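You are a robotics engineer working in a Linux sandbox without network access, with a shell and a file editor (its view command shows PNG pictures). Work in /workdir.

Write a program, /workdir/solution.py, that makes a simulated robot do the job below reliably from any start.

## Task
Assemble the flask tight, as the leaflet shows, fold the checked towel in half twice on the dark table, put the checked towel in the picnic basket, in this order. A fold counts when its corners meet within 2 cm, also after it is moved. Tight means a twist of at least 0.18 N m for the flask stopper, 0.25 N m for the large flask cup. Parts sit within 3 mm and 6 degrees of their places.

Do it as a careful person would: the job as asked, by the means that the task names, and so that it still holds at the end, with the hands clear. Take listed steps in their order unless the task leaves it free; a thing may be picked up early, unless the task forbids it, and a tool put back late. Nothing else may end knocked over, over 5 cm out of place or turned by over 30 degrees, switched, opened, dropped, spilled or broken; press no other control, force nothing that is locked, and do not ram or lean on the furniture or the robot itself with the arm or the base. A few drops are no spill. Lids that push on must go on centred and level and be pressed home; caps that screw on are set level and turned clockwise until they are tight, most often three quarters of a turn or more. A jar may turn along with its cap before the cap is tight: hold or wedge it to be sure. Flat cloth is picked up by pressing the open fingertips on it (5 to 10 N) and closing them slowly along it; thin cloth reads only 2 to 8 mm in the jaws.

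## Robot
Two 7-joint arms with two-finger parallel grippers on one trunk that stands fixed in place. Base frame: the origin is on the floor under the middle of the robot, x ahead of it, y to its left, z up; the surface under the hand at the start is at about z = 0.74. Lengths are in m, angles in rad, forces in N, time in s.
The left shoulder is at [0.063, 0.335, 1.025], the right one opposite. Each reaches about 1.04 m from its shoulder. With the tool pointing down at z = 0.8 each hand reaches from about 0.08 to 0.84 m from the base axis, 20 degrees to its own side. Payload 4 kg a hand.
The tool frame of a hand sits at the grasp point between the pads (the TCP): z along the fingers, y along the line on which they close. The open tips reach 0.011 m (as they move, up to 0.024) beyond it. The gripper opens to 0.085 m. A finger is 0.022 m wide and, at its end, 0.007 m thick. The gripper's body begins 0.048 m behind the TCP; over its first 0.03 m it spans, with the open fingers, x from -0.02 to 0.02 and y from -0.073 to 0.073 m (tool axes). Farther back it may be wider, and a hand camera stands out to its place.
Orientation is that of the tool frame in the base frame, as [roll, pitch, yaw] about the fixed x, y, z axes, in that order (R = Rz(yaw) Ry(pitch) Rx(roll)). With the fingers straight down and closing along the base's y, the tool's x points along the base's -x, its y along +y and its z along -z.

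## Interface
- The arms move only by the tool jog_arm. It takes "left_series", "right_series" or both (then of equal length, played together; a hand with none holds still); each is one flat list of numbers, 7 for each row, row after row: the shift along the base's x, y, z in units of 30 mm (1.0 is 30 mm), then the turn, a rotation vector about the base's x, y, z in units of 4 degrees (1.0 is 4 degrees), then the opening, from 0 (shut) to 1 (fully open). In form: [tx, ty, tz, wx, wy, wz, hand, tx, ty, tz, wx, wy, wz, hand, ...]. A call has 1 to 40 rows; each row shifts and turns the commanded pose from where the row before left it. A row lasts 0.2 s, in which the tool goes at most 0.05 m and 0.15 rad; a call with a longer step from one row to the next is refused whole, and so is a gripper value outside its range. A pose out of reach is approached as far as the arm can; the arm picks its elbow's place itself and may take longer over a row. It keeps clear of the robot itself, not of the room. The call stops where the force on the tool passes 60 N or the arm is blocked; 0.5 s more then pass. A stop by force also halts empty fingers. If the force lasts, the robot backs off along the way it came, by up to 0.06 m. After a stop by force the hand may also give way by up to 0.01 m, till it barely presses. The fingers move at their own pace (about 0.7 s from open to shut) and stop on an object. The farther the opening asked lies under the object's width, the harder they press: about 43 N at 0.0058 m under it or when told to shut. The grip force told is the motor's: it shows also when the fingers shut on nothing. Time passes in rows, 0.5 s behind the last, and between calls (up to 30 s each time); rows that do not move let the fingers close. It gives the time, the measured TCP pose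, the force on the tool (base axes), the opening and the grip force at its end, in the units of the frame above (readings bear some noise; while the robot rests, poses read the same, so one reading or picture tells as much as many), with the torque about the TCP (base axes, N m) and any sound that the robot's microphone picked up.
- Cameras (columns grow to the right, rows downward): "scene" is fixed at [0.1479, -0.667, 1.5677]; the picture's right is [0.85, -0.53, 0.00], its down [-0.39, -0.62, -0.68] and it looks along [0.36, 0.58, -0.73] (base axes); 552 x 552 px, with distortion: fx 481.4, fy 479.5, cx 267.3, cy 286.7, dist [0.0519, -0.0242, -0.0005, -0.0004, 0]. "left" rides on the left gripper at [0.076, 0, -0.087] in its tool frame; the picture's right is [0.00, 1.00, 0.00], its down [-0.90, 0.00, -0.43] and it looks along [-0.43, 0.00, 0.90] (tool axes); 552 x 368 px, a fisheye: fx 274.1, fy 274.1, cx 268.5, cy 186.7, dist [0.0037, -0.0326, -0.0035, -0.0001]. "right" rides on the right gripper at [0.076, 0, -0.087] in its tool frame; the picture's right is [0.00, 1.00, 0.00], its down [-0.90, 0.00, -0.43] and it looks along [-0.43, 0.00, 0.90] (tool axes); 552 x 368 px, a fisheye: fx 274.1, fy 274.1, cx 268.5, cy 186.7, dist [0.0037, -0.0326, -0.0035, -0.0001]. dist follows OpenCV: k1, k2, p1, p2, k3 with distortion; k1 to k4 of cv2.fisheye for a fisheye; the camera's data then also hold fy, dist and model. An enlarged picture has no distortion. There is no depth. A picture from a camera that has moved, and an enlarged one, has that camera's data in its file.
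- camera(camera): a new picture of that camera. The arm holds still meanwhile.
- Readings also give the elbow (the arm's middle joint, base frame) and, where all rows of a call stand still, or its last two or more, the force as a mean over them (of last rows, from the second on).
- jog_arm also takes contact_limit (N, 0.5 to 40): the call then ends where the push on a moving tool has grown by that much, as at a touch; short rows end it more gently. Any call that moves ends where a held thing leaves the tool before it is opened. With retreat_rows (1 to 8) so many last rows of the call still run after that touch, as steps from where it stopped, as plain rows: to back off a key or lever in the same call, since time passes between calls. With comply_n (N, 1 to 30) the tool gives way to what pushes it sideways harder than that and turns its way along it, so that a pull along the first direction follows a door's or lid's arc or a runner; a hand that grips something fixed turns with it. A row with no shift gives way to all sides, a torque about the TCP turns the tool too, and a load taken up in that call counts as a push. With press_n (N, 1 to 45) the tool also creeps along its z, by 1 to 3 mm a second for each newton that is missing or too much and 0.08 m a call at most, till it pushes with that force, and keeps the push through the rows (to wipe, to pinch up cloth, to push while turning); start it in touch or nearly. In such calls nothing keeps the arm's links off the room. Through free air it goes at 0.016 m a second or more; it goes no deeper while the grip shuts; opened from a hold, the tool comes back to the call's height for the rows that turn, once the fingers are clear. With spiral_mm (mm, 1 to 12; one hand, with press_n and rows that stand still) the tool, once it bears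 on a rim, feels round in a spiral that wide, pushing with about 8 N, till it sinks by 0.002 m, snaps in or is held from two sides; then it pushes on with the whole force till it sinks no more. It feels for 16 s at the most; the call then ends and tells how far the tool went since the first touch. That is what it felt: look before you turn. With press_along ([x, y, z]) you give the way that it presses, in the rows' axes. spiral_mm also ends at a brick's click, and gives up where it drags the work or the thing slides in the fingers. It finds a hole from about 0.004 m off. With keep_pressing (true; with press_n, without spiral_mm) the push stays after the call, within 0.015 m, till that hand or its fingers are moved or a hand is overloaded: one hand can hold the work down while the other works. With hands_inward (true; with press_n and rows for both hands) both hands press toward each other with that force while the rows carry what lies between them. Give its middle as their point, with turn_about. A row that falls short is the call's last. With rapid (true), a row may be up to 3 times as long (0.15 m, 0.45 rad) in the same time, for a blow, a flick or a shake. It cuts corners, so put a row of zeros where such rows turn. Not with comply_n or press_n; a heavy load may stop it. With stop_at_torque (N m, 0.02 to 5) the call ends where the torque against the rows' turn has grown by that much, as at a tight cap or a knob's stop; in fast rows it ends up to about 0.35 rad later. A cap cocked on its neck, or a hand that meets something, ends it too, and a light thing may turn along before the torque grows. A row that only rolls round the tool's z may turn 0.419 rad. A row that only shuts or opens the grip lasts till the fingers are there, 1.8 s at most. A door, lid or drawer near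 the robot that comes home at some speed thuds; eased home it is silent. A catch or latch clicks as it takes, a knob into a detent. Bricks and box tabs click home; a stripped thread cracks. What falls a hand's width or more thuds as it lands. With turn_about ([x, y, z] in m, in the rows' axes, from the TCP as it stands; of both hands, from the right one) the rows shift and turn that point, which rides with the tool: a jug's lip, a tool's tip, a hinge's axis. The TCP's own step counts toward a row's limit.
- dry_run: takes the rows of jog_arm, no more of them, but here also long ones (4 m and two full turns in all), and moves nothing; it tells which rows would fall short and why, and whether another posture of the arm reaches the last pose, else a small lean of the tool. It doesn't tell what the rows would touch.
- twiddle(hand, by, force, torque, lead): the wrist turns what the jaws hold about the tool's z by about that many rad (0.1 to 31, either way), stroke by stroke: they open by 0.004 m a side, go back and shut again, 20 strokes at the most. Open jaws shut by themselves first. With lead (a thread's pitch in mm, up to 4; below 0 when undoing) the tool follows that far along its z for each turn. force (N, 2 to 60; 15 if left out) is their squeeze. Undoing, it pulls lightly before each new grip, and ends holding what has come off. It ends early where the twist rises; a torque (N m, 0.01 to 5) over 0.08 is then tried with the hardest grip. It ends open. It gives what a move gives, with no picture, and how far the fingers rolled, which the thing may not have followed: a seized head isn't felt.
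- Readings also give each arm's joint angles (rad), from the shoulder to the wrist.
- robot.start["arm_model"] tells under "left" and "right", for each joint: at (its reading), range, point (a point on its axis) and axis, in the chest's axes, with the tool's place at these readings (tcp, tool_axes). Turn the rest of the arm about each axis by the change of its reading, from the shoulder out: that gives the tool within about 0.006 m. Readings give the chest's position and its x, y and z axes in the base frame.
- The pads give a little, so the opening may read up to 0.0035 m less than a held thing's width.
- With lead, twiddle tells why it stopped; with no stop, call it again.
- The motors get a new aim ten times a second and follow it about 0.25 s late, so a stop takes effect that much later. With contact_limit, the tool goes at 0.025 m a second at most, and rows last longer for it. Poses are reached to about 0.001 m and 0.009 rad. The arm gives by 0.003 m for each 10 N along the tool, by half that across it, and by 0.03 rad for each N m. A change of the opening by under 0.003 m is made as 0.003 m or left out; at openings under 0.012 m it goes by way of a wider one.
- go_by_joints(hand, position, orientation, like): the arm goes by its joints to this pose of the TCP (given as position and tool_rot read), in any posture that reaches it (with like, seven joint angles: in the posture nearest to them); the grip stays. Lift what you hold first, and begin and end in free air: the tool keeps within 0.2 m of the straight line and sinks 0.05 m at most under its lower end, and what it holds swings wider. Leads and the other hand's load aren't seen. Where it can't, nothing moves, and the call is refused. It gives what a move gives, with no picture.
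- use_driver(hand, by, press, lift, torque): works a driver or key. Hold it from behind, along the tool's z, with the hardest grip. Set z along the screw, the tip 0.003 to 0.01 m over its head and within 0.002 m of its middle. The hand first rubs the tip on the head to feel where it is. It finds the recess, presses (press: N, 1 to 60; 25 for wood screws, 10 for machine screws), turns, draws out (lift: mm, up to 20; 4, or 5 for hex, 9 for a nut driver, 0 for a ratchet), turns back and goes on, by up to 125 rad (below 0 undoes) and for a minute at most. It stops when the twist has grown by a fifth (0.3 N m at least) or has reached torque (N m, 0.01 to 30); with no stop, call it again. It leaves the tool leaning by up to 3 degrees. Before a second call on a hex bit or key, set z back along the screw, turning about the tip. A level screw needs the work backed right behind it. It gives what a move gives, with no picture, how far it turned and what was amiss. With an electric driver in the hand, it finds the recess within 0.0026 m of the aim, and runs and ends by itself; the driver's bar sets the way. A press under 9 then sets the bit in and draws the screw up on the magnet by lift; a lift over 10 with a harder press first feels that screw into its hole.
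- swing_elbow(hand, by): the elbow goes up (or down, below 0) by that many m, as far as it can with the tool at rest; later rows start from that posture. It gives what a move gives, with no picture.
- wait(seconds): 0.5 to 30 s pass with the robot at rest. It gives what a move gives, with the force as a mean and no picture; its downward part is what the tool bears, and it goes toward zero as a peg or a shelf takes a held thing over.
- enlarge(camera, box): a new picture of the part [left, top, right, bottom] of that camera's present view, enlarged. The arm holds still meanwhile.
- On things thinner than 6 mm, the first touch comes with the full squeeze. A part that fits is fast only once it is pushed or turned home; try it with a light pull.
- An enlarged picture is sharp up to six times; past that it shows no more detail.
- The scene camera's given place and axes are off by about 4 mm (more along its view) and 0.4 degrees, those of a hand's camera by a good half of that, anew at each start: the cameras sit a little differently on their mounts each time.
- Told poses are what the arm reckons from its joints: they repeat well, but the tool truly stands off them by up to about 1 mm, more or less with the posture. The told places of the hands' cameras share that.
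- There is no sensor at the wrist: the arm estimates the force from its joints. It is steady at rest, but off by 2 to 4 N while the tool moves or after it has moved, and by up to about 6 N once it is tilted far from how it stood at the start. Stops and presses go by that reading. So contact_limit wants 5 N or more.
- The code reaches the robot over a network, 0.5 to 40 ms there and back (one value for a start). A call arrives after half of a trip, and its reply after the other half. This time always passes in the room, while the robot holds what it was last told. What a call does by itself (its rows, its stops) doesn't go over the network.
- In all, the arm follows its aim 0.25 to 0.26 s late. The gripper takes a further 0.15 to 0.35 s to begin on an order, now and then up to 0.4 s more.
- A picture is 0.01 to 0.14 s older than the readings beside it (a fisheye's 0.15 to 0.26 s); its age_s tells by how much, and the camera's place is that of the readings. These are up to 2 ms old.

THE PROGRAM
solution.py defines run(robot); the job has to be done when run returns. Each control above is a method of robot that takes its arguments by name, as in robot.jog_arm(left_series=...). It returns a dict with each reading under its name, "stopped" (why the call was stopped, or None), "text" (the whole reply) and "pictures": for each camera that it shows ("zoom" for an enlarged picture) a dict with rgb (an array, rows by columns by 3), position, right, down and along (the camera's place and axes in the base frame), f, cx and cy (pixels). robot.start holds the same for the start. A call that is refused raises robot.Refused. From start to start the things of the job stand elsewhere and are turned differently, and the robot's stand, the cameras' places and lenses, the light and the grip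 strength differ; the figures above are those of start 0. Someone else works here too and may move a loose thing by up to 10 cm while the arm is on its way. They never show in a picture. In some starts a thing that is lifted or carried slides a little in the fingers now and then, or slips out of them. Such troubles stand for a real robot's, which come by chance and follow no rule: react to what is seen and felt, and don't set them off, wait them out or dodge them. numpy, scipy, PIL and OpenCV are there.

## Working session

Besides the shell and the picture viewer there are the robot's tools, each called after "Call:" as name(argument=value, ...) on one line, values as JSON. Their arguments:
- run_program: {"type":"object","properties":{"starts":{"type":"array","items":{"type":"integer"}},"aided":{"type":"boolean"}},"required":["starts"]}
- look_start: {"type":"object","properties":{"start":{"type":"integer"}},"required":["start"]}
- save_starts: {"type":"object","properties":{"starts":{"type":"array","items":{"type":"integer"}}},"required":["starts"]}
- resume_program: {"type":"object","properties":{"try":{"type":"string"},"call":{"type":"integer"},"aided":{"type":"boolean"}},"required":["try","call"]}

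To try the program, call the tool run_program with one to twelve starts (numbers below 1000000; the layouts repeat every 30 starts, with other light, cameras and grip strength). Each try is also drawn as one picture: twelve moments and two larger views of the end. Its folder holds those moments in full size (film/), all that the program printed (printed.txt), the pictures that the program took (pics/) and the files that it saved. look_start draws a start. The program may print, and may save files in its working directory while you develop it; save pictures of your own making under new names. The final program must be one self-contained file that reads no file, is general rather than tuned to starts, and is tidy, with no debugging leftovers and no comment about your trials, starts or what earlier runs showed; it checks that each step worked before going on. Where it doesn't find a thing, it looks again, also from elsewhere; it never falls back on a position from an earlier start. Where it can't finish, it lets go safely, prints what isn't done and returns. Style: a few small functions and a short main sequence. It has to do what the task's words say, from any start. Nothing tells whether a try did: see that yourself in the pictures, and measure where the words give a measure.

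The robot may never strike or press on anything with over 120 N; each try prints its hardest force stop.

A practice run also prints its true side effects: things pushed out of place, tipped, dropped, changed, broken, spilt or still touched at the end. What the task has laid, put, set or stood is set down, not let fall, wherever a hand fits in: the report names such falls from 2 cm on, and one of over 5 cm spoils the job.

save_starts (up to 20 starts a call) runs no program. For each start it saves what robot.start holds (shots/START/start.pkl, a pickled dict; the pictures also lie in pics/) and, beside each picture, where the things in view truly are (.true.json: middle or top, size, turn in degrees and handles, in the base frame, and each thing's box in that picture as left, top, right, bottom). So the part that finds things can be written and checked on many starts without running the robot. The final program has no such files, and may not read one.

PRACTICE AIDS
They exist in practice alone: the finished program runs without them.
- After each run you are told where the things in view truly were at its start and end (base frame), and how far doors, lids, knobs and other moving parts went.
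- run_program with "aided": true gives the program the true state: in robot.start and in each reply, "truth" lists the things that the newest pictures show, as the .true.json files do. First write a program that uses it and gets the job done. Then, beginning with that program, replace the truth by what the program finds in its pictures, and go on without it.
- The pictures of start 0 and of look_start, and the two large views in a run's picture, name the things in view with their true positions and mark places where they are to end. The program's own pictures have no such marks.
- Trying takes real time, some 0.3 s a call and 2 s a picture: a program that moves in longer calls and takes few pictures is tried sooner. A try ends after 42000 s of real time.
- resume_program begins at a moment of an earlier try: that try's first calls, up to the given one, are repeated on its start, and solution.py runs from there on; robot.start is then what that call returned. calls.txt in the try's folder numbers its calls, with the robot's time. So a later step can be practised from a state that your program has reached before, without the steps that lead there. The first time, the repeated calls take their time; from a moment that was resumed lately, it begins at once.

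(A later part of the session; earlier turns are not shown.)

```bash
cd /workdir && cat src/f_towel.py src/g_main.py
```

```text
# ---------------------------------------------------------------- spreading, folding and packing the towel

CREEP = 0.002                               # how far the first fold's crest rolls while it is laid down
DRAG = 0.0045                               # how far a hand's pinch draws the cloth toward that hand's side


def spans(outline):
    """The towel's width at three distances from its near edge, and its depth at three places."""
    ahead, left, centre = outline.ahead, outline.left, outline.centre
    hem = outline.edge(centre, -ahead)
    return (np.array([outline.chord(hem + depth * ahead, left) for depth in (0.04, 0.13, 0.21)]),
            np.array([outline.chord(centre + out * outline.size[1] * left, ahead) for out in (-0.42, 0, 0.42)]))


def lies_open(outline):
    """Whether the towel shows its whole length and breadth, but for a far hem that may be turned back."""
    widths, depths = spans(outline)
    log("    widths", np.round(widths, 3), "depths", np.round(depths, 3))
    return np.all(np.abs(widths - LONG) < 0.012) and np.all((depths > 0.255) & (depths < SHORT + 0.012))


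def corners_clean(outline, slack):
    """Whether no corner is turned in. Those of a far hem that is turned back get smoothed in the first fold."""
    ends = (-1, 1) if spans(outline)[1][1] > SHORT - 0.018 else (-1,)
    return all(outline.corner(end, side)[1] < slack for end in ends for side in (1, -1))


def lies_narrow(outline):
    """Whether the towel lies as it would with a short hem turned over."""
    widths, depths = spans(outline)
    return 0.345 < widths.min() < LONG - 0.012 and np.ptp(widths) < 0.05 and np.median(depths) > 0.24


def hem_poses(arms, table, outline, first, second):
    """Poses in which the hands pinch the towel at two vertices, the left one's first; None if they can't.
    Jaws that close across a hem crease it, so they close along whatever may be a short hem if they can.
    A folded towel is pinched farther in, which takes its top layer only."""
    axis, inward = ABREAST + wrap(bearing(second - first) - ABREAST), outline.inward(first, second)
    places = [outline.inside(vertex + 0.006 * inward, 0.035 if outline.folded else 0.015) for vertex in (first, second)]
    across, along = (axis, axis + np.pi), (axis + np.pi / 2,) * 2
    for yaws, pitch in ((across if length(second - first) > SHORT + 0.035 else along, 0), (across, 0.35)):
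        poses = {arm: stance(arm, table, at(xy, 0), yaw, pitch) for arm, xy, yaw in zip(arms, places, yaws)}
        if (all(pose is not None and length(pose[1][1:]) < 0.55 for pose in poses.values())
                and length(places[1] - places[0]) > 0.18 and arms_gap(poses) > 0.17):
            return poses
    return None


def best_poses(arms, table, outline, luck):
    """Poses for both hands at the ends of a long hem, or what comes nearest to that; None if there are none."""
    def merit(first, second):
        aslant = abs(wrap(bearing(second - first) - ABREAST))
        return outline.hem_likeness(first, second) - 2 * (first[0] + second[0]) - 0.1 * aslant + luck()

    pairs = [(first, second) for first in outline.vertices for second in outline.vertices
             if length(first - second) > 0.2 and first[1] - second[1] > -0.2 * length(first - second)]
    pairs.sort(key=lambda pair: -merit(*pair))
    return next(filter(None, (hem_poses(arms, table, outline, *pair) for pair in pairs[:12])), None)


def end_poses(arms, table, outline, side):
    """Poses for both hands at the ends of the left (1) or the right (-1) short hem, or None."""
    corners = [outline.corner(end, side)[0] for end in (side, -side)]
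    return hem_poses(arms, table, outline, *corners) or hem_poses(arms, table, outline, *corners[::-1])


def spread_once(arms, table, zone, outline, luck, by_end):
    """Lay the towel out anew with both hands or, if it is too small a heap for that, pinch it with one."""
    poses = by_end and end_poses(arms, table, outline, by_end) or best_poses(arms, table, outline, luck)
    if poses is None:
        tip = max(outline.vertices, key=lambda vertex: outline.corner_likeness(vertex) + luck())
        xy = outline.inside(tip, 0.035 if outline.folded else 0.02)
        arm, other = sorted(arms, key=lambda arm: length(xy - arm.shoulder[:2]))
        rest(other, table)
        poses = {arm: stance(arm, table, at(xy, 0), bearing(xy - arm.shoulder[:2]))}
    mark([pose[0] for pose in poses.values() if pose])
    approach(poses)
    pinch(poses)
    if len(poses) == 2:
        carrier = Carrier(arms, table)
        by_far_hem = heading(carrier.axis + np.pi / 2) @ (outline.centre - carrier.middle) < 0
        carrier.stretch(zone)
        if carrier.span > SHORT:
            carrier.lay(zone.y, SHORT, zone.far - 0.035)
        else:
            carrier.lay_sideways(zone, np.pi / 2 if by_far_hem and np.ptp(carrier.yaws) < 1 else -np.pi / 2)
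        release(arms)


def shed(arms, table, zone):
    """If a hand still holds the towel, lay it out with that hand; end with both hands open."""
    keeper = holding(arms)[-1:]
    release([arm for arm in arms if arm not in keeper and arm.width == 0], BITE)
    for arm in keeper:
        trail(arm, arms[arms[0] is arm], table, zone)


def finger_pose(tip, attitude, width, side):
    """The pose that puts the left (1) or the right (-1) fingertip at this point."""
    return tip - tool_axes(attitude) @ [0, side * width / 2, tip_reach(width)], np.array(attitude, float)


def stroke(arm, table, anchor, outward):
    """Press down and open the jaws so that one finger stays at the anchor and the other wipes outward."""
    widths, attitude = np.linspace(0.013, JAWS, 13), [wrap(bearing(outward) + arm.winding * np.pi / 2), 0, 0]
    poses = [finger_pose(at(anchor, 0.01), attitude, width, -arm.winding) for width in widths]
    if not all(arm.reaches(*pose, 0.003) for pose in poses) or hand_room(table, poses[::12], JAWS) < 0:
        return
    if length(arm.aim - poses[0][0]) > 0.15:
        approach({arm: poses[0]})
    arm.width = widths[0]
    follow({arm: [(poses[0][0] + height * UP, poses[0][1]) for height in (0.04, 0.015, 0)]}, pause=2)
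    rows = arm.rows(poses[:1] * 5 + poses + poses[-1:] * 2, [widths[0]] * 5 + [*widths, JAWS, JAWS])
    arm.call("jog_arm", **{f"{arm.side}_series": rows}, press_n=6, press_along=[0, 0, -1])
    arm.width = JAWS
    arm.resync()
    st([arm], "stroked")
    lift([arm], 0.04)


def smooth(arms, table, outline, depths):
    """Stroke both ends of the towel outward at these distances from its near edge, to open a hem that is turned over."""
    for arm, outward in zip(arms, (outline.left, -outline.left)):
        hem = outline.edge(outline.centre + 0.13 * outward, -outline.ahead)
        for inner in (hem + depth * outline.ahead for depth in depths):
            stroke(arm, table, outline.edge(inner, outward) - (LONG - outline.chord(inner, outward) + 0.028) * outward, outward)


def open_corners(arms, table, outline):
    """Stroke those near corners outward that may be turned up; True if there were any."""
    turned = [(arm, -arm.winding) for arm in arms if outline.corner(-1, -arm.winding)[1] > 0.008]
    for arm, side in turned:
        outward = (side * outline.left - outline.ahead) / np.sqrt(2)
        stroke(arm, table, outline.corner(-1, side)[0] - 0.06 * outward, outward)
    return bool(turned)


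def spread_out(arms, table, zone, dice):
    """Lay the towel out again and again till it lies flat; returns its outline then."""
    stroked, smoothings = False, 0
    for done in range(40):
        try:
            outline = see_towel(arms, table, zone)
            is_open, narrow = lies_open(outline), lies_narrow(outline)
            if is_open and not stroked and open_corners(arms, table, outline):
                stroked = True
            elif is_open and corners_clean(outline, min(0.009 + 0.0004 * done, 0.014)):
                return outline
            elif narrow and not stroked:
                smooth(arms, table, outline, np.arange(0.02, 0.2, 0.04) if smoothings % 2 else (0.19, 0.11, 0.025))
                stroked, smoothings = True, smoothings + 1
            else:
                stroked, by_end = False, dice.choice((1, -1)) if narrow and smoothings % 4 == 0 else 0
                spread_once(arms, table, zone, outline, lambda: 0.03 * min(done, 12) * dice.normal(), by_end)
        except Mishap as mishap:
            print(f"{mishap}; trying again")
            log("MISHAP", mishap)
        shed(arms, table, zone)
    raise Failure("the towel would not lie flat")


def fold_lengthwise(arms, table, zone, outline):
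    """Pinch both ends of the long middle line, so that the halves hang together, and lay them down."""
    poses = {}
    for arm, side in zip(arms, (outline.left, -outline.left)):
        middle = outline.edge(outline.centre + 0.17 * side, -outline.ahead) + (SHORT / 2 - CREEP) * outline.ahead
        poses[arm] = stance(arm, table, at(outline.edge(middle, side) - 0.014 * side, 0), bearing(-side))
    approach(poses)
    pinch(poses, 0.041)
    carrier = Carrier(arms, table)
    carrier.carry([(carrier.middle, SHORT / 2 + 0.01, carrier.axis)])
    carrier.lay(zone.y, SHORT / 2, np.clip(0.56, table.front + 0.2, zone.far - 0.07), 0.012)
    release(arms)


def fold_across(arms, table, zone, outline):
    """Raise the strip's short middle line from its far end, clamp the sloping ridge near the hems, and lift it level."""
    def on_ridge(arm, rise, slope, short=0.0, back=0.0):
        along, depth, pitch = holds[arm]
        attitude = np.array([yaw, pitch + slope, 0])
        crest = at(hems - back * ahead, rise) + along * np.append(np.cos(slope) * ahead, np.sin(slope))
        return crest + (depth - short - tip_reach(0)) * tool_axes(attitude)[:, 2], attitude

    far, near = arms if zone.y > -0.03 else arms[::-1]
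    middle = np.mean([outline.edge(outline.centre + 0.04 * outline.ahead, end) for end in (outline.left, -outline.left)], 0)
    fold = outline.edge(middle, outline.ahead) - 0.017 * outline.ahead - far.winding * DRAG * outline.left
    hems = outline.edge(middle, -outline.ahead)
    ahead, yaw = (fold - hems) / length(fold - hems), bearing(fold - hems)
    holds = {far: (length(fold - hems), 0.02, -0.37), near: (0.04, 0.015, 0.15)}
    poses = {far: stance(far, table, at(fold, 0), yaw, -0.22), near: on_ridge(near, 0, 0.55, 0.07, 0.03)}
    approach(poses)
    pinch({far: poses[far]}, 0.046, 0.003)
    follow({far: [on_ridge(far, 0.002, slope) for slope in (0.3, 0.42, 0.55)]}, step=0.015)
    squeeze(far)
    near.width = 0.06
    follow({near: [on_ridge(near, 0.002, 0.55, short) for short in (0.055, 0)]}, step=0.02, pause=1)
    peek(near, "astride", r=0.07)
    near.grip(0)
    squeeze(near)
    st(arms, "clamped")
    if near.opening > 0.007:
        release(arms, 0.04)
        raise Mishap("the ridge of the second fold came out double")
    stations = (0.035, 0.35), (0.1, 0.12), (LONG / 2 + 0.025, 0.12, 0, max(hems[0] - 0.42, 0))
    follow({arm: [on_ridge(arm, *station) for station in stations] for arm in arms}, step=0.02)
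    carrier = Carrier(arms, table)
    carrier.keep_pitches()
    carrier.carry([(carrier.middle, LONG / 2 + 0.01, axis) for axis in (carrier.axis, ABREAST)], step=0.025, pause=2)
    rel(arms, "turned"); peek_scene(near, "turned", at(carrier.middle, 0.12), 0.17); log("    ", [np.round(1000 * (tips_of(a) - TABLE * UP)) for a in arms])
    carrier.lay(np.clip(0.05, zone.y, zone.y + 0.1), LONG / 2, table.front + 0.225, 0.006)
    release(arms)


def fits(outline, depth, width, slack):
    """Whether the towel is a rectangle of this size, with nothing sticking out by more than the slack."""
    log("    fits", outline.size - (depth, width), outline.area / (depth * width))
    excess = outline.size - (depth, width)
    return -0.01 < excess.min() and excess.max() < slack and -0.05 < outline.area / (depth * width) - 1 < 1.5 * slack


def fold_twice(arms, table, zone, dice, slack):
    """Spread the towel out and fold it in half both ways; returns its outline then."""
    fold_lengthwise(arms, table, zone, spread_out(arms, table, zone, dice))
    outline = see_towel(arms, table, zone); gaps(arms[0])
    if not fits(outline, SHORT / 2, LONG, slack + 0.008):
        raise Mishap("the first fold came out askew")
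    fold_across(arms, table, zone, outline)
    outline = see_towel(arms, table, zone); gaps(arms[0]); peek_scene(arms[0], "f2", at(outline.centre, 0), 0.15)
    if not fits(outline, LONG / 2 + 0.002, SHORT / 2, slack):
        raise Mishap("the second fold came out askew")
    return outline


def drift(before, after, wood, xy, most):
    """How far the checks round this place have moved toward the robot between two pictures from one place."""
    points = Grid(xy - [most + 0.03, 0.038], xy + [0.03, 0.038], 0.001).level(0.006)
    first, second = (tones(sample(view, points), wood)[..., 1] for view in (before, after))
    _, match, _, (column, row) = cv2.minMaxLoc(cv2.matchTemplate(second, first[-55:-5, 8:-8], cv2.TM_CCOEFF_NORMED))
    log("    drift", match, row - len(first) + 55, column - 8)
    if match < 0.5:
        raise Mishap("the towel went out of sight")
    return 0.001 * np.array([row - len(first) + 55, column - 8])


def push_out(arms, table, outline, overhang):
    """Push the folded towel by its fold till its hems overhang the table's edge; returns the middle of the hems."""
    def behind(xy, height):
        return at(xy, height) - tip_reach(JAWS) * tool_axes(leaning)[:, 2], leaning

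    pusher, watcher = arms
    hems, fold = (outline.edge(outline.centre, way * outline.ahead) for way in (-1, 1))
    leaning, looking = np.array([bearing(outline.ahead), 0.5, 0]), np.array([0, 0.3, 0])
    watcher.go(draw_in(watcher, lens_over(at((table.front + 0.12, hems[1] - 0.26), 0), looking, 0.36), looking), looking)
    if not follow({pusher: [behind(fold + out * outline.ahead, height)
                            for out, height in ((0.022, 0.08), (0.022, 0.02), (0.022, 0.007), (0.008, 0.007))]}, pause=2):
        raise Mishap("the hand did not get behind the towel")
    before = watcher.picture()
    for _ in range(8):
        step = min(hems[0] - table.front + overhang, 0.028)
        if step < 0.002:
            follow({pusher: [(pusher.aim + shift, leaning) for shift in ([0.015, 0, 0.003], [0.015, 0, 0.12])]})
            return hems
        pusher.go(pusher.aim - [step, 0, 0], step=0.008, pause=3)
        after = watcher.picture()
        hems, before = hems + drift(before, after, wood_colour(after), hems + [0.062, -0.025], step), after
        rel(arms, "pushed %.0f" % (1000 * (hems[0] - table.front)))
    raise Mishap("the towel did not slide")


def clamp_hems(arm, table, y, roll, dip):
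    """Get one finger under the overhanging hems, raise them and shut the jaws on all layers."""
    def lower_tip(out, height, width=JAWS):
        return finger_pose(at((table.front - out, y), height), attitude, width, -1)

    for lean in (0, 0.15, 0.3, 0.45):
        attitude = np.array([np.pi / 2, -lean, -roll])
        way = [lower_tip(*place) for place in ((0.045, 0.1), (0.042, 0), (0.034, -0.9 * dip), (0.006, -dip),
                                               (0.006, -0.7 * dip), (0.01, -0.3 * dip), (0.008, 0.003))]
        if all(arm.reaches(*pose, 0.005) for pose in way):
            break
    travel(arm, table, *way[0])
    if not follow({arm: way[1:]}, step=0.011):
        raise Mishap("the finger did not get under the towel")
    peek(arm, "under", at((table.front, y), 0), 0.06)
    widths = [*np.arange(0.075, 0, -0.01), 0, 0]
    poses = [lower_tip(0.008, 0.004, max(width, 0.004)) for width in widths]
    arm.call("jog_arm", **{f"{arm.side}_series": arm.rows(poses, widths)})
    arm.aim = poses[-1][0]
    arm.grip(0)
    squeeze(arm)
    st([arm], "clamped"); peek(arm, "clamped", r=0.06)
    if not holding([arm], 0.0036):
        release([arm], 0.04)
        raise Mishap("the jaws missed a layer of the towel")


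def lay_in_basket(arm, table):
    """Lift the clamped towel, draw it over the basket's near rim and along its floor."""
    def along_basket(stations):
        centre, angle = table.basket
        return [stance(arm, table, at(centre + along * heading(angle), height), angle - np.pi / 2, lean, -roll)
                for along, height, roll in stations]

    def carry(route, **options):
        if not follow({arm: route}, **options) or not holding([arm], 0.003):
            raise Mishap("the towel did not follow the hand")

    tips, (yaw, lean, roll) = tips_of(arm)[:2], arm.attitude
    carry([stance(arm, table, at(tips + [back, 0], height), yaw, lean, share * roll)
           for back, height, share in ((0.005, 0.04, 0.9), (0.05, 0.14, 0.4), (0.11, 0.22, 0), (0.11, 0.28, 0))], pause=2)
    rel([arm], "lifted"); peek_scene(arm, "lifted", tips_of(arm) - 0.1 * UP, 0.17)
    carry(along_basket([(-0.185, 0.28, 0)]), pause=3)
    table.set_basket(find_basket([arm.picture()]) or table.basket)
    carry(along_basket([(-0.185, 0.28, 0), (-0.185, 0.22, 0)]), pause=2)
    carry(along_basket([(-0.13, 0.19, 0), (-0.03, 0.12, 0.1), (0.03, 0.06, 0.25), (0.072, 0.022, 0.35)]), step=0.02)
    gaps(arm); peek_scene(arm, "laid", at(table.basket[0], 0), 0.2)
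    release([arm], 0.03)


def see_basket(arms, table):
    """The towel's outline as seen from above the basket and the share of it that lies inside, or (None, 0)."""
    rest(arms[0], table)
    (x, y), _ = table.basket
    try:
        outline = see_towel(arms[1:], table, Zone(x + BASKET[0] / 2 + 0.04, y))
    except Mishap:
        return None, 0
    return outline, table.in_basket(outline.grid.xy[outline.mask]).mean()


def pack(arms, table, outline, slack):
    """Take the folded towel by all its layers and lay it in the basket; the robot's stand may leave little room for that."""
    left, right = arms
    overhang, roll, dip = (0.03, 0.7, 0.036) if table.front > STAND + 0.09 else (0.026, 0.55, 0.02)
    hems = push_out(arms, table, outline, overhang)
    rest(left, table)
    clamp_hems(right, table, hems[1], roll, dip)
    lay_in_basket(right, table)
    outline, inside = see_basket(arms, table)
    log("    inside", inside); gaps(left); peek_scene(left, "end", at(table.basket[0], 0), 0.2)
    if inside < 0.98 or not fits(outline, LONG / 2 + 0.002, SHORT / 2, slack):
        raise Mishap("the towel does not lie folded in the basket")


def fetch(arms, table, zone):
    """Bring the towel back to the zone if it is still held or lies in the basket."""
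    shed(arms, table, zone)
    outline, inside = see_basket(arms, table)
    if inside > 0.15:
        poses = {arms[1]: stance(arms[1], table, at(outline.inside(outline.centre, 0.03), 0.008), table.basket[1] - np.pi / 2)}
        approach(poses)
        pinch(poses)
        shed(arms, table, zone)


# ---------------------------------------------------------------- the job

def towel_zone(table, basket):
    """The stretch between the basket and the things on the left; the towel is struck from the clutter."""
    x, y = np.moveaxis(table.grid.xy, -1, 0)
    table.set_clutter(table.clutter & (y > basket[0][1] + 0.6))
    left = y[table.clutter & ~table.tall & (x < table.front + 0.33)].min(initial=9)
    middle = max(basket[0][1] + 0.385, min(0, left - 0.3))
    table.set_basket(basket)
    return Zone(min(table.front + 0.367, x[table.tall & (np.abs(y - middle) < 0.3)].min(initial=9) - 0.004), middle)


def park_flask(arms, table, zone):
    """Stand the flask well away from the zone, unless it is there already."""
    def distance(xy):
        return np.hypot(np.maximum(xy[..., 0] - zone.far, 0), np.maximum(xy[..., 1] - zone.y - 0.25, 0)).clip(0, 0.22)

    flask = table.things[FLASK.name]
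    if flask.tilt != 0 or distance(flask.xy) < 0.22:
        spots = table.spots(FLASK.name, flask.xy, 0)
        spots = spots[spots[:, 1] > zone.y]
        move(arms, table, FLASK.name, spots[np.argsort(-distance(spots), kind="stable")])


def make_room(arms, flask):
    """Survey the table anew and clear a zone on it for the towel; returns (table, zone)."""
    for _ in range(3):
        views = survey(arms)
        table, basket = Table(views), find_basket(views)
        pickle.dump(views, open("survey2.pkl", "wb"))
        if basket:
            table.parts[FLASK.name], table.things[FLASK.name] = flask.part, flask
            table.wipe(flask.xy, FLASK.radius)
            zone = towel_zone(table, basket)
            log("zone", zone, table.front, table.back, basket, "true", true_table(V["layout"])[1], LAYOUTS[V["layout"]]["table"], LAYOUTS[V["layout"]]["basket"])
            rest_both(arms, table)
            persist(arms, table, park_flask, zone)
            log("parked", table.things[FLASK.name].xy, arms[0].readings["clock"])
            rest_both(arms, table)
            return table, zone
    raise Failure("the basket is nowhere to be seen")


def fold_and_pack(arms, table, zone):
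    """Fold the towel and lay it in the basket, beginning anew whenever a check fails."""
    dice = np.random.default_rng(0)
    for attempt in range(8):
        slack = 0.011 + 0.001 * attempt
        try:
            if attempt:
                fetch(arms, table, zone)
            pack(arms, table, fold_twice(arms, table, zone, dice, slack), slack + 0.02)
            return rest_both(arms, table)
        except Mishap as mishap:
            print(f"{mishap}; beginning the towel anew")
            log("REDO", mishap)
    raise Failure("the towel kept coming out askew")


def hands_off(arms):
    """Lower what a hand still holds till it touches something, let go, and draw the hand back."""
    for arm in arms:
        arm.resync()
        if arm.width == 0:
            arm.go(at(arm.aim, min(arm.aim[2] - TABLE, 0.03)), contact_limit=6)
        arm.grip(JAWS)
        arm.go(arm.aim - 0.1 * arm.axes[:, 2])


def run(robot):
    readings = dict(robot.start)
    arms = Arm(robot, "left", readings), Arm(robot, "right", readings)
    to_do = "assemble the flask, fold the towel, put it in the basket"
    begin(arms)
    try:
        get_ready(arms)
        flask = assemble(arms)
        to_do = "fold the towel, put it in the basket"
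        fold_and_pack(arms, *make_room(arms, flask))
    except (Failure, robot.Refused) as failure:
        log("FAILED", failure); show(arms[0], "end"); show(arms[1], "end")
        hands_off(arms)
        print(f"Not done: {to_do} ({failure}).")
```

```bash
cd /workdir && sed -n 60,182p src/d_flask.py; sed -n 1,60p src/b_see.py
```

```text
    last = table.things[name]
    for search in (None, "near", "wide", "wide"):
        for xy in look_around(arm, table, last, search == "wide") if search else [last.xy] * (last.tilt == 0):
            table.things[name] = guess = last._replace(xy=xy)
            top = at(xy, last.part.height)
            room, attitude = best_attitude(arm, table, lambda pose: [lens_over(top, pose)], arm.width, LEANS)
            if room > 0:
                travel(arm, table, lens_over(top, attitude), attitude, pause=3)
                thing = measure(arm, guess) if last.tilt == 0 else examine(arm, guess)
                if thing:
                    table.things[name] = thing
                    return thing
        table.things[name] = last = last._replace(tilt=None) if search == "wide" else last
    raise Failure(f"the {name} is nowhere to be seen")


def grasp_point(thing, attitude):
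    """Where the TCP stands to hold a thing by its top."""
    part = thing.part
    tips = at(thing.xy, max(part.height - part.hold, 0.002 + 0.011 * np.sin(attitude[1])))
    return tips - tip_reach(2 * part.waist) * tool_axes(attitude)[:, 2]


def open_width(part):
    return min(2 * part.waist + 0.022, JAWS)


def grasp_attitude(arm, table, thing, pitch=0, **choice):
    """The best attitude with this pitch in which the arm can take or leave a thing, or None."""
    def poses_of(attitude):
        return [grasp_point(thing, attitude) + lift * UP for lift in (0, 0.05)]

    room, attitude = best_attitude(arm, table, poses_of, open_width(thing.part), [pitch], [thing.part.name], **choice)
    return attitude if room > 0.003 else None


def holds(arm):
    return abs(arm.opening - 2 * arm.load.part.waist) < 0.004


def pick(arm, table, thing, attitude):
    """Take hold of a thing that was just located."""
    name, grasp = thing.part.name, grasp_point(thing, attitude)
    arm.width = open_width(thing.part)
    travel(arm, table, grasp + (thing.part.hold + 0.012) * UP, attitude)
    if not arm.go(grasp + 0.001 * UP, contact_limit=9):
        raise Mishap(f"the fingers met something beside the {name}")
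    arm.settle(grasp, attitude)
    arm.grip(0)
    arm.load = Load(thing.part, grasp[2] - TABLE)
    del table.things[name]
    show(arm, "picked " + name)
    if not holds(arm):
        raise Mishap(f"the fingers missed the {name}")


def let_go(arm):
    """Open the fingers and draw them up off the load."""
    part, arm.load = arm.load.part, None
    arm.grip(min(2 * part.waist + 0.016, JAWS))
    arm.go(arm.aim + (part.hold + 0.01) * UP)


def lower(arm, table, xy, attitude):
    """Carry the load to this place and lower it till it touches the table."""
    stand = grasp_point(Thing(xy, arm.load.part), attitude)
    travel(arm, table, stand + 0.025 * UP, attitude)
    arm.go(stand - 0.003 * UP, contact_limit=6)


def put_down(arm, table, spots):
    """Stand the load on the first of these places that the arm can get to."""
    part = arm.load.part
    for xy in spots:
        attitude = grasp_attitude(arm, table, Thing(xy, part), arm.attitude[1])
        if attitude is not None:
            lower(arm, table, xy, attitude)
            table.things[part.name] = Thing(xy, part)
            return let_go(arm)
    raise Failure(f"there is no room for the {part.name}")


def turning_place(arm, table, name, pitches, heights):
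    """A free place, and a yaw with which the hand can swing from the first pitch and height to the second there."""
    stations = [*zip(pitches, heights)] + [(pitch, max(heights) + 0.04) for pitch in np.linspace(*pitches, 4)]
    choices = []
    for xy in table.spots(name, arm.aim[:2], 0.14):
        for yaw in bearing(xy - arm.shoulder[:2]) + np.outer([1.6, 1.9, 1.3, 2.2, 1, 0.6, 0.2], [1, -1]).ravel():
            poses = [(at(xy, height), np.array([yaw, pitch, 0])) for pitch, height in stations]
            if all(arm.reaches(*pose) and arm.posture(*pose)[5] > 0.3 and abs(arm.posture(*pose)[6]) < 2.6 for pose in poses):
                choices.append((hand_room(table, poses, 2 * arm.load.part.waist + 0.02), xy, yaw))
                if choices[-1][0] > 0.005:
                    return xy, yaw
    room, *place = max(choices, key=lambda choice: choice[0], default=[-1])
    if room < -0.012:
        raise Failure(f"there is no room to turn the {name} upright")
    return place


def pad_point(height, pitch, width):
    """The point between the pads (tool axes) that takes a thing at this height; for a low one, their lower corner."""
    inset = min(0.011, (height - 0.002) / (np.cos(pitch) + abs(np.sin(pitch))))
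    return np.array([np.clip(-pitch / 0.3, -1, 1) * (0.011 - inset), 0, tip_reach(width) - inset])


def tip_up(arm, shape, xy, tilt, pitches):
    """Take the part between the fingers anew at the first pitch, lift it, and set it down at the second."""
    width, height = 2 * shape.grip[0], grip_height(shape, tilt)
    first, second = (np.array([arm.attitude[0], pitch, 0]) for pitch in pitches)
    arm.grip(width + 0.008)
    play({arm: [(at(xy, height) - tool_axes(attitude) @ pad_point(height, attitude[1], width), attitude)
                for attitude in np.linspace(arm.attitude, first, 16)[1:]]})
    arm.grip(0)
    show(arm, "regripped")
    rested = at(xy, grip_height(shape, tilt - np.ptp(pitches))) - tool_axes(second) @ pad_point(height, first[1], width)
    above = at(rested, np.hypot(*shape.grip) + 0.035)
    if not holds(arm) or not (arm.go(above, step=0.02) and arm.go(above, second)):
        raise Mishap(f"the {arm.load.part.name} got away")
    arm.go(rested - 0.003 * UP, contact_limit=7)
    show(arm, "tipped")


def lying_grasp(arm, table, thing):


def in_view(camera, points):
    """Which points a hand camera sees past its open fingers."""
    column, row = np.moveaxis(project(camera, points), -1, 0)
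    u, v = (column - camera["cx"]) / camera["f"], (row - camera["cy"]) / camera["f"]
    return (np.hypot(u, v) < 0.93) & (row > 1) & (v < 0.5) & ((v < 0.11) | (np.abs(u) < 0.26))


def tones(rgb, wood):
    """Log lightness, redness and blueness, each against the table's colour."""
    red, green, blue = np.moveaxis(np.log((rgb + 4.0) / (wood + 4.0)), -1, 0)
    return np.stack([green, red - green, blue - green], -1).astype(np.float32)


def wood_colour(camera):
    """The table's colour in this picture."""
    pixels = camera["rgb"][::3, ::3].reshape(-1, 3).astype(float) + 1
    red, green, blue = pixels.T
    brown = (red > 1.25 * green) & (red < 1.65 * green) & (green > 1.2 * blue) & (green < 1.7 * blue) & (red > 45)
    return np.median(pixels[brown] if brown.sum() > 200 else pixels, axis=0)


def blend(views, points, feature=lambda image: image):
    """The tones (or a feature of them) at a 2-d array of points, mostly from the pictures that look steeply on them."""
    total, weight = 0, 1e-9
    for view in views:
        rays = view["position"] - points
        share = (in_view(view, points) * (rays[..., 2] / length(rays)) ** 4)[..., None]
        total += share * feature(tones(sample(view, points), wood_colour(view)))
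        weight += share
    return total / weight


def edginess(image):
    """The log strength of the clearest edge near each cell."""
    image = cv2.GaussianBlur(image * np.float32([0.6, 1.5, 1]), (0, 0), 1)
    edges = length(np.concatenate(np.gradient(image, axis=(0, 1)), -1))
    return np.log(cv2.dilate(edges, disc(2)) + 0.005)[..., None]


def annulus(inner, outer, pitch):
    """A filter that takes the mean between two radii."""
    steps = np.arange(-round(outer / pitch) - 1, round(outer / pitch) + 2) * pitch
    radius = np.hypot(*np.meshgrid(steps, steps))
    weights = np.clip(np.minimum(radius - inner, outer - radius) / pitch + 0.5, 0, 1)
    return (weights / weights.sum()).astype(np.float32)


def disc(radius):
    return cv2.getStructuringElement(cv2.MORPH_ELLIPSE, (2 * radius + 1, 2 * radius + 1))


class Grid:
    """Square cells over a stretch of the table; the first index runs along x."""

    def __init__(self, low, high, pitch):
        self.low, self.pitch = np.array(low, float), pitch
        self.xy = np.stack(np.meshgrid(*(np.arange(a, b, pitch) for a, b in zip(low, high)), indexing="ij"), -1)
        self.shape = self.xy.shape[:2]
```

```bash
cd /workdir && cat dev/dbg.py; cat dev/cloth.py; ls dev; ls
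```

```text
import json, time
np.set_printoptions(precision=4, suppress=True, linewidth=200)
def log(*a):
    with open('log.txt','a') as f: print(*[round(float(v),4) if isinstance(v,(float,np.floating)) else v for v in a],file=f)
def show(a,tag):
    L=a.readings; h=a.side
    log(f'  {tag} {h[0]} t',L['clock'],np.round(a.position,4),np.round(a.attitude,2),'F',L[h+'_ft_force'],'T',L[h+'_ft_torque'],'op',L[h+'_opening'],L[h+'_finger_force'])
    for l in L['text'].split('\n'):
        if not l.startswith(('clock','left_','right_','chest','left joints','right joints')): log('      >',l[:200])
def tru(a,n):
    for t in a.readings.get('truth',[]):
        if t['name']==n: return {k:v for k,v in t.items() if k not in('name','size','box','corners')}
_call=Arm.call
def _logged(self,control,**k):
    r=_call(self,control,**k)
    if control in('jog_arm','go_by_joints') and (r['stopped'] or 'out of reach' in r['text']) and 'contact_limit' not in k:
        log('   !!',r['clock'],[l[:130] for l in r['text'].split('\n') if not l.startswith(('clock','left_','right_','chest','left joints','right joints'))][-1:],*([[r[h+k] for k in('_elbow','_position','_joint angles')] for h in('left','right')] if 'blocked' in r['text'] else []))
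    return r
Arm.call=_logged

import time as _t, pickle
T0=_t.time()
def tw(a,tag=''):
    t=tru(a,'checked towel')
    if t is None: log(tag,'no truth'); return None
    c=np.array(t['own_corners']); log(tag,'t',a.readings['clock'],'real',round(_t.time()-T0),str(np.round((c-[0,0,TABLE])*1000).astype(int).tolist()).replace(' ',''),'open',t['lies_open'],{k:v for k,v in t.items() if k not in('centre','own_corners','lies_open','top_z')} or ''); return c
def scene(a,tag=''):
    a.call('camera',camera='scene'); return tw(a,tag)
def arms_of(robot):
    R=dict(robot.start); return Arm(robot,'left',R),Arm(robot,'right',R)
def which(a):
    a.call('camera',camera='scene'); b=tru(a,'picnic basket')['top']
    return min(LAYOUTS,key=lambda s:length(np.array(LAYOUTS[s]['basket'][:2])-b[:2]))
def true_table(s):
    Y=LAYOUTS[s]; cx,cy=Y['table']; t=Table.__new__(Table); t.grid=g=Grid((0.1,-1.1),(1.05,0.95),0.005); x,y=np.moveaxis(g.xy,-1,0)
    t.front,t.back=cx-0.26,cx+0.25; t.top=(abs(x-cx)<0.26)&(abs(y-cy)<1); t.parts={p.name:p for p in (FLASK,*PARTS)}
    t.tall=(x>Y['leaf'][0]-0.0725)&(abs(y-Y['leaf'][1])<0.21)|(x>cx+0.08)&(y>cy+0.2)
    b=Y['basket']; t.clutter=t.tall|(y>cy+0.11)
    t.to_tall,t.to_clutter=t.distances(t.tall),t.distances(t.clutter); t.things={}; t.walls=t.tall&False; t.set_basket((np.array(b[:2]),np.radians(b[2]+90)))
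    depth=Y['leaf'][0]-0.0725-t.front
    zone=Zone(t.front+min(depth,0.367),float(np.clip(0,b[1]+0.125+0.26,cy+0.11-0.3)))
    return t,zone
def prelude(arms):
    """set the loose parts down along the back of the table, by their true places"""
    s=which(arms[0]); Y=LAYOUTS[s]; cx,cy=Y['table']; table,zone=true_table(s); log('layout',s,Y['table'],zone)
    play({a:a.line([0.42,a.aim[1],1.15]) for a in arms})
    for a in arms: a.swing(*rest_pose(a))
    byname={p.name:p for p in (FLASK,*PARTS)}; gone=set()
    def update():
        for n,p in byname.items():
            t=tru(arms[0],n)
            if t and n not in gone: table.things[n]=Thing(np.array(t['centre'][:2]),p)
    for n,xy in Y['parts'].items(): table.things[n]=Thing(np.array(xy),byname[n])
    arms[0].call('camera',camera='scene'); update()
    global locate
    def locate(arm,table,name):
        arm.picture(); update(); return table.things[name]
    inside=lambda xy:(xy[...,0]<table.front+0.38)&(xy[...,1]<zone.y+0.4)
    for k in range(14):
        todo=[n for n,t in table.things.items() if inside(t.xy)]
        if not todo: break
        n=min(todo,key=lambda n:-table.things[n].xy[1]-0.3*(n==FLASK.name))
        xy=table.grid.xy[::2,::2].reshape(-1,2); xy=xy[~inside(xy)&(table.grid.lookup(table.to_clutter,xy)>0.03)&(xy[:,0]<table.back-0.03)&(xy[:,0]>table.front+0.03)&(table.apart(xy,[n])>0.068)]
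        xy=xy[np.argsort(-xy[:,0]-0.3*xy[:,1])]
        try: move(arms,table,n,xy)
        except Failure as f:
            log('prelude',f)
            for a in arms:
                if a.load: a.go(at([table.front-0.06,a.aim[1]],0.2),(0,0,0)); let_go(a)
            if not isinstance(f,Mishap): table.things.pop(n,None); gone.add(n)
            else: arms[0].picture(); update()
    for a in arms: rest(a,table)
    log('prelude done',arms[0].readings['clock'],round(_t.time()-T0),{n:t.xy for n,t in table.things.items()})
    return s,table,zone
PK=[]
def keep(v,tag,c=None):
    im=np.ascontiguousarray(v['rgb'][...,::-1]); s=300/max(im.shape[:2]); im=cv2.resize(im,None,fx=s,fy=s,interpolation=cv2.INTER_AREA); o=np.zeros((300,300,3),np.uint8); o[:im.shape[0],:im.shape[1]]=im
    if c is not None:
        for k,q in enumerate(project(v,c)*s):
            if np.all(np.abs(q)<1000): cv2.circle(o,(int(q[0]),int(q[1])),4,(255,0,0),1); cv2.putText(o,str(k),(int(q[0])+5,int(q[1])),0,0.45,(255,0,0),1)
    cv2.putText(o,tag,(3,14),0,0.5,(0,255,0),1); PK.append(o)
    t=PK+[o*0]*(-len(PK)%4); cv2.imwrite('peek.png',np.vstack([np.hstack(t[i:i+4]) for i in range(0,len(t),4)]))
def corners(a):
    t=tru(a,'checked towel'); return None if t is None else np.array(t['own_corners'])
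def peek(a,tag,p=None,r=0.045):
    v=a.close_up(tips_of(a) if p is None else p,r); keep(v,tag+' '+a.side[0],corners(a))
def peek_scene(a,tag,p,r=0.3):
    cam=a.call('camera',camera='scene')['pictures']['scene']; c=corners(a); q=project(cam,p); w=r*cam['f']/length(p-cam['position'])
    v=a.call('enlarge',camera='scene',box=[int(x) for x in np.clip([q[0]-w,q[1]-w,q[0]+w,q[1]+w],0,552)])['pictures']['zoom']; keep(v,tag,c)

V={}; N=[0]
def rel(arms,tag): return scene(list(arms)[0],'   '+tag)
def st(arms,tag): log('   ',tag,*[f"{a.side[0]} {1000*a.opening:.1f}/{float(a.read('finger_force')):.0f}" for a in arms])
def draw(views,o,c=None):
    g=o.grid; P=g.level(0.003); im=np.where((g.xy[...,1]>o.centre[1])[...,None],sample(views[0],P),sample(views[1],P))[...,::-1].astype(np.uint8)
    im[o.mask&~morph(o.mask,cv2.MORPH_ERODE,1)]=(0,255,0); im=im[::-1,::-1].copy(); px=lambda p:tuple(int(v) for v in (np.array(g.shape)-1-(p[:2]-g.low)/g.pitch)[::-1])
    for p in o.vertices: cv2.circle(im,px(p),2,(0,0,255),-1)
    for k,p in enumerate([] if c is None else c): cv2.circle(im,px(p),3,(255,0,0),1); cv2.putText(im,str(k),(px(p)[0]+5,px(p)[1]),0,0.4,(255,0,0),1)
    m=int(np.clip(px(o.centre)[0],150,im.shape[1]-150)); V['grid']=g,m; return im[20:240,m-150:m+150].copy()
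def record(arms,views,table,zone,o):
    c=corners(arms[-1]); tw(arms[-1],'SIGHT %d size %s area %.3f miss %s'%(N[0],np.round(o.size*1000),o.area/LONG/SHORT,[round(1000*o.corner(e,b)[1]) for e in (-1,1) for b in (1,-1)]))
    pickle.dump((views,c,V.get('layout'),tuple(zone)),open('sight%d.pkl'%N[0],'wb')); cv2.imwrite('sight%d.png'%N[0],draw(views,o,c)); N[0]+=1
def mark(points):
    f='sight%d.png'%(N[0]-1); im=cv2.imread(f); g,m=V['grid']
    for p in points:
        q=(np.array(g.shape)-1-(p[:2]-g.low)/g.pitch)[::-1]-[m-150,20]; cv2.drawMarker(im,(int(q[0]),int(q[1])),(255,0,255),cv2.MARKER_TILTED_CROSS,8,2)
    cv2.imwrite(f,im)
def resumed(robot):
    arms=arms_of(robot); s=which(arms[0]); table,zone=true_table(s); V['layout']=s; return arms,s,table,zone
def gaps(a):
    c=scene(a,'RESULT'); d=c[:,None]-c; log('   max gap xy %.0f xyz %.0f'%(1000*length(d[...,:2]).max(),1000*length(d).max()),'pairs',[round(1000*length(c[i]-c[j])) for i,j in((0,3),(1,2),(0,1),(3,2))])

def begin(arms):
    V['layout']=s=which(arms[0]) if 'truth' in arms[0].readings else 0; log('layout',s,LAYOUTS[s]['table'])
def miss(arm,name,xy,first=False):
    if first: return np.round(1000*(xy[:2]-LAYOUTS[V['layout']]['parts'][name])).astype(int)
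    t=tru(arm,name); return None if t is None else (np.round(1000*(xy[:2]-t['centre'][:2]),1),t.get('tilt'))
att.py
big.py
brief.py
cam.py
cand.py
choose.py
cloth.py
common.py
dbg.py
flow.py
k.py
last.sh
lay2.py
layers.py
layouts.py
lib0.py
lv.py
mock.py
mont.py
old_c_055.py
old_cloth.py
old_d_055.py
old_e_054.py
old_e_058.py
old_e_069.py
old_e_074.py
old_e_towel.py
old_e_unpinch.py
old_f_054.py
old_f_058.py
old_f_069.py
old_f_074.py
old_f_centre2.py
old_f_clamp.py
old_f_flip.py
old_f_flip2.py
old_f_foldback.py
old_f_ridge.py
old_f_tablead.py
old_g_074.py
re_outline.py
rect.py
sheet.py
sights.py
signed.py
sub.py
sv.py
t1.py
t10.py
t11.py
t2.py
t3.py
t4.py
t5.py
t6.py
t7.py
t8.py
t9.py
tab.py
tables.py
var.py
x1.py
x10.py
x11.py
x12.py
x13.py
x14.py
x15.py
x16.py
x17.py
x18.py
x19.py
x2.py
x20.py
x21.py
x22.py
x23.py
x24.py
x25.py
x26.py
x27.py
x28.py
x29.py
x3.py
x30.py
x31.py
x4.py
x5.py
x6.py
x7.py
x8.py
x9.py
__pycache__
dev
mk.sh
pics
runs
shots
solution.py
src
start0
```

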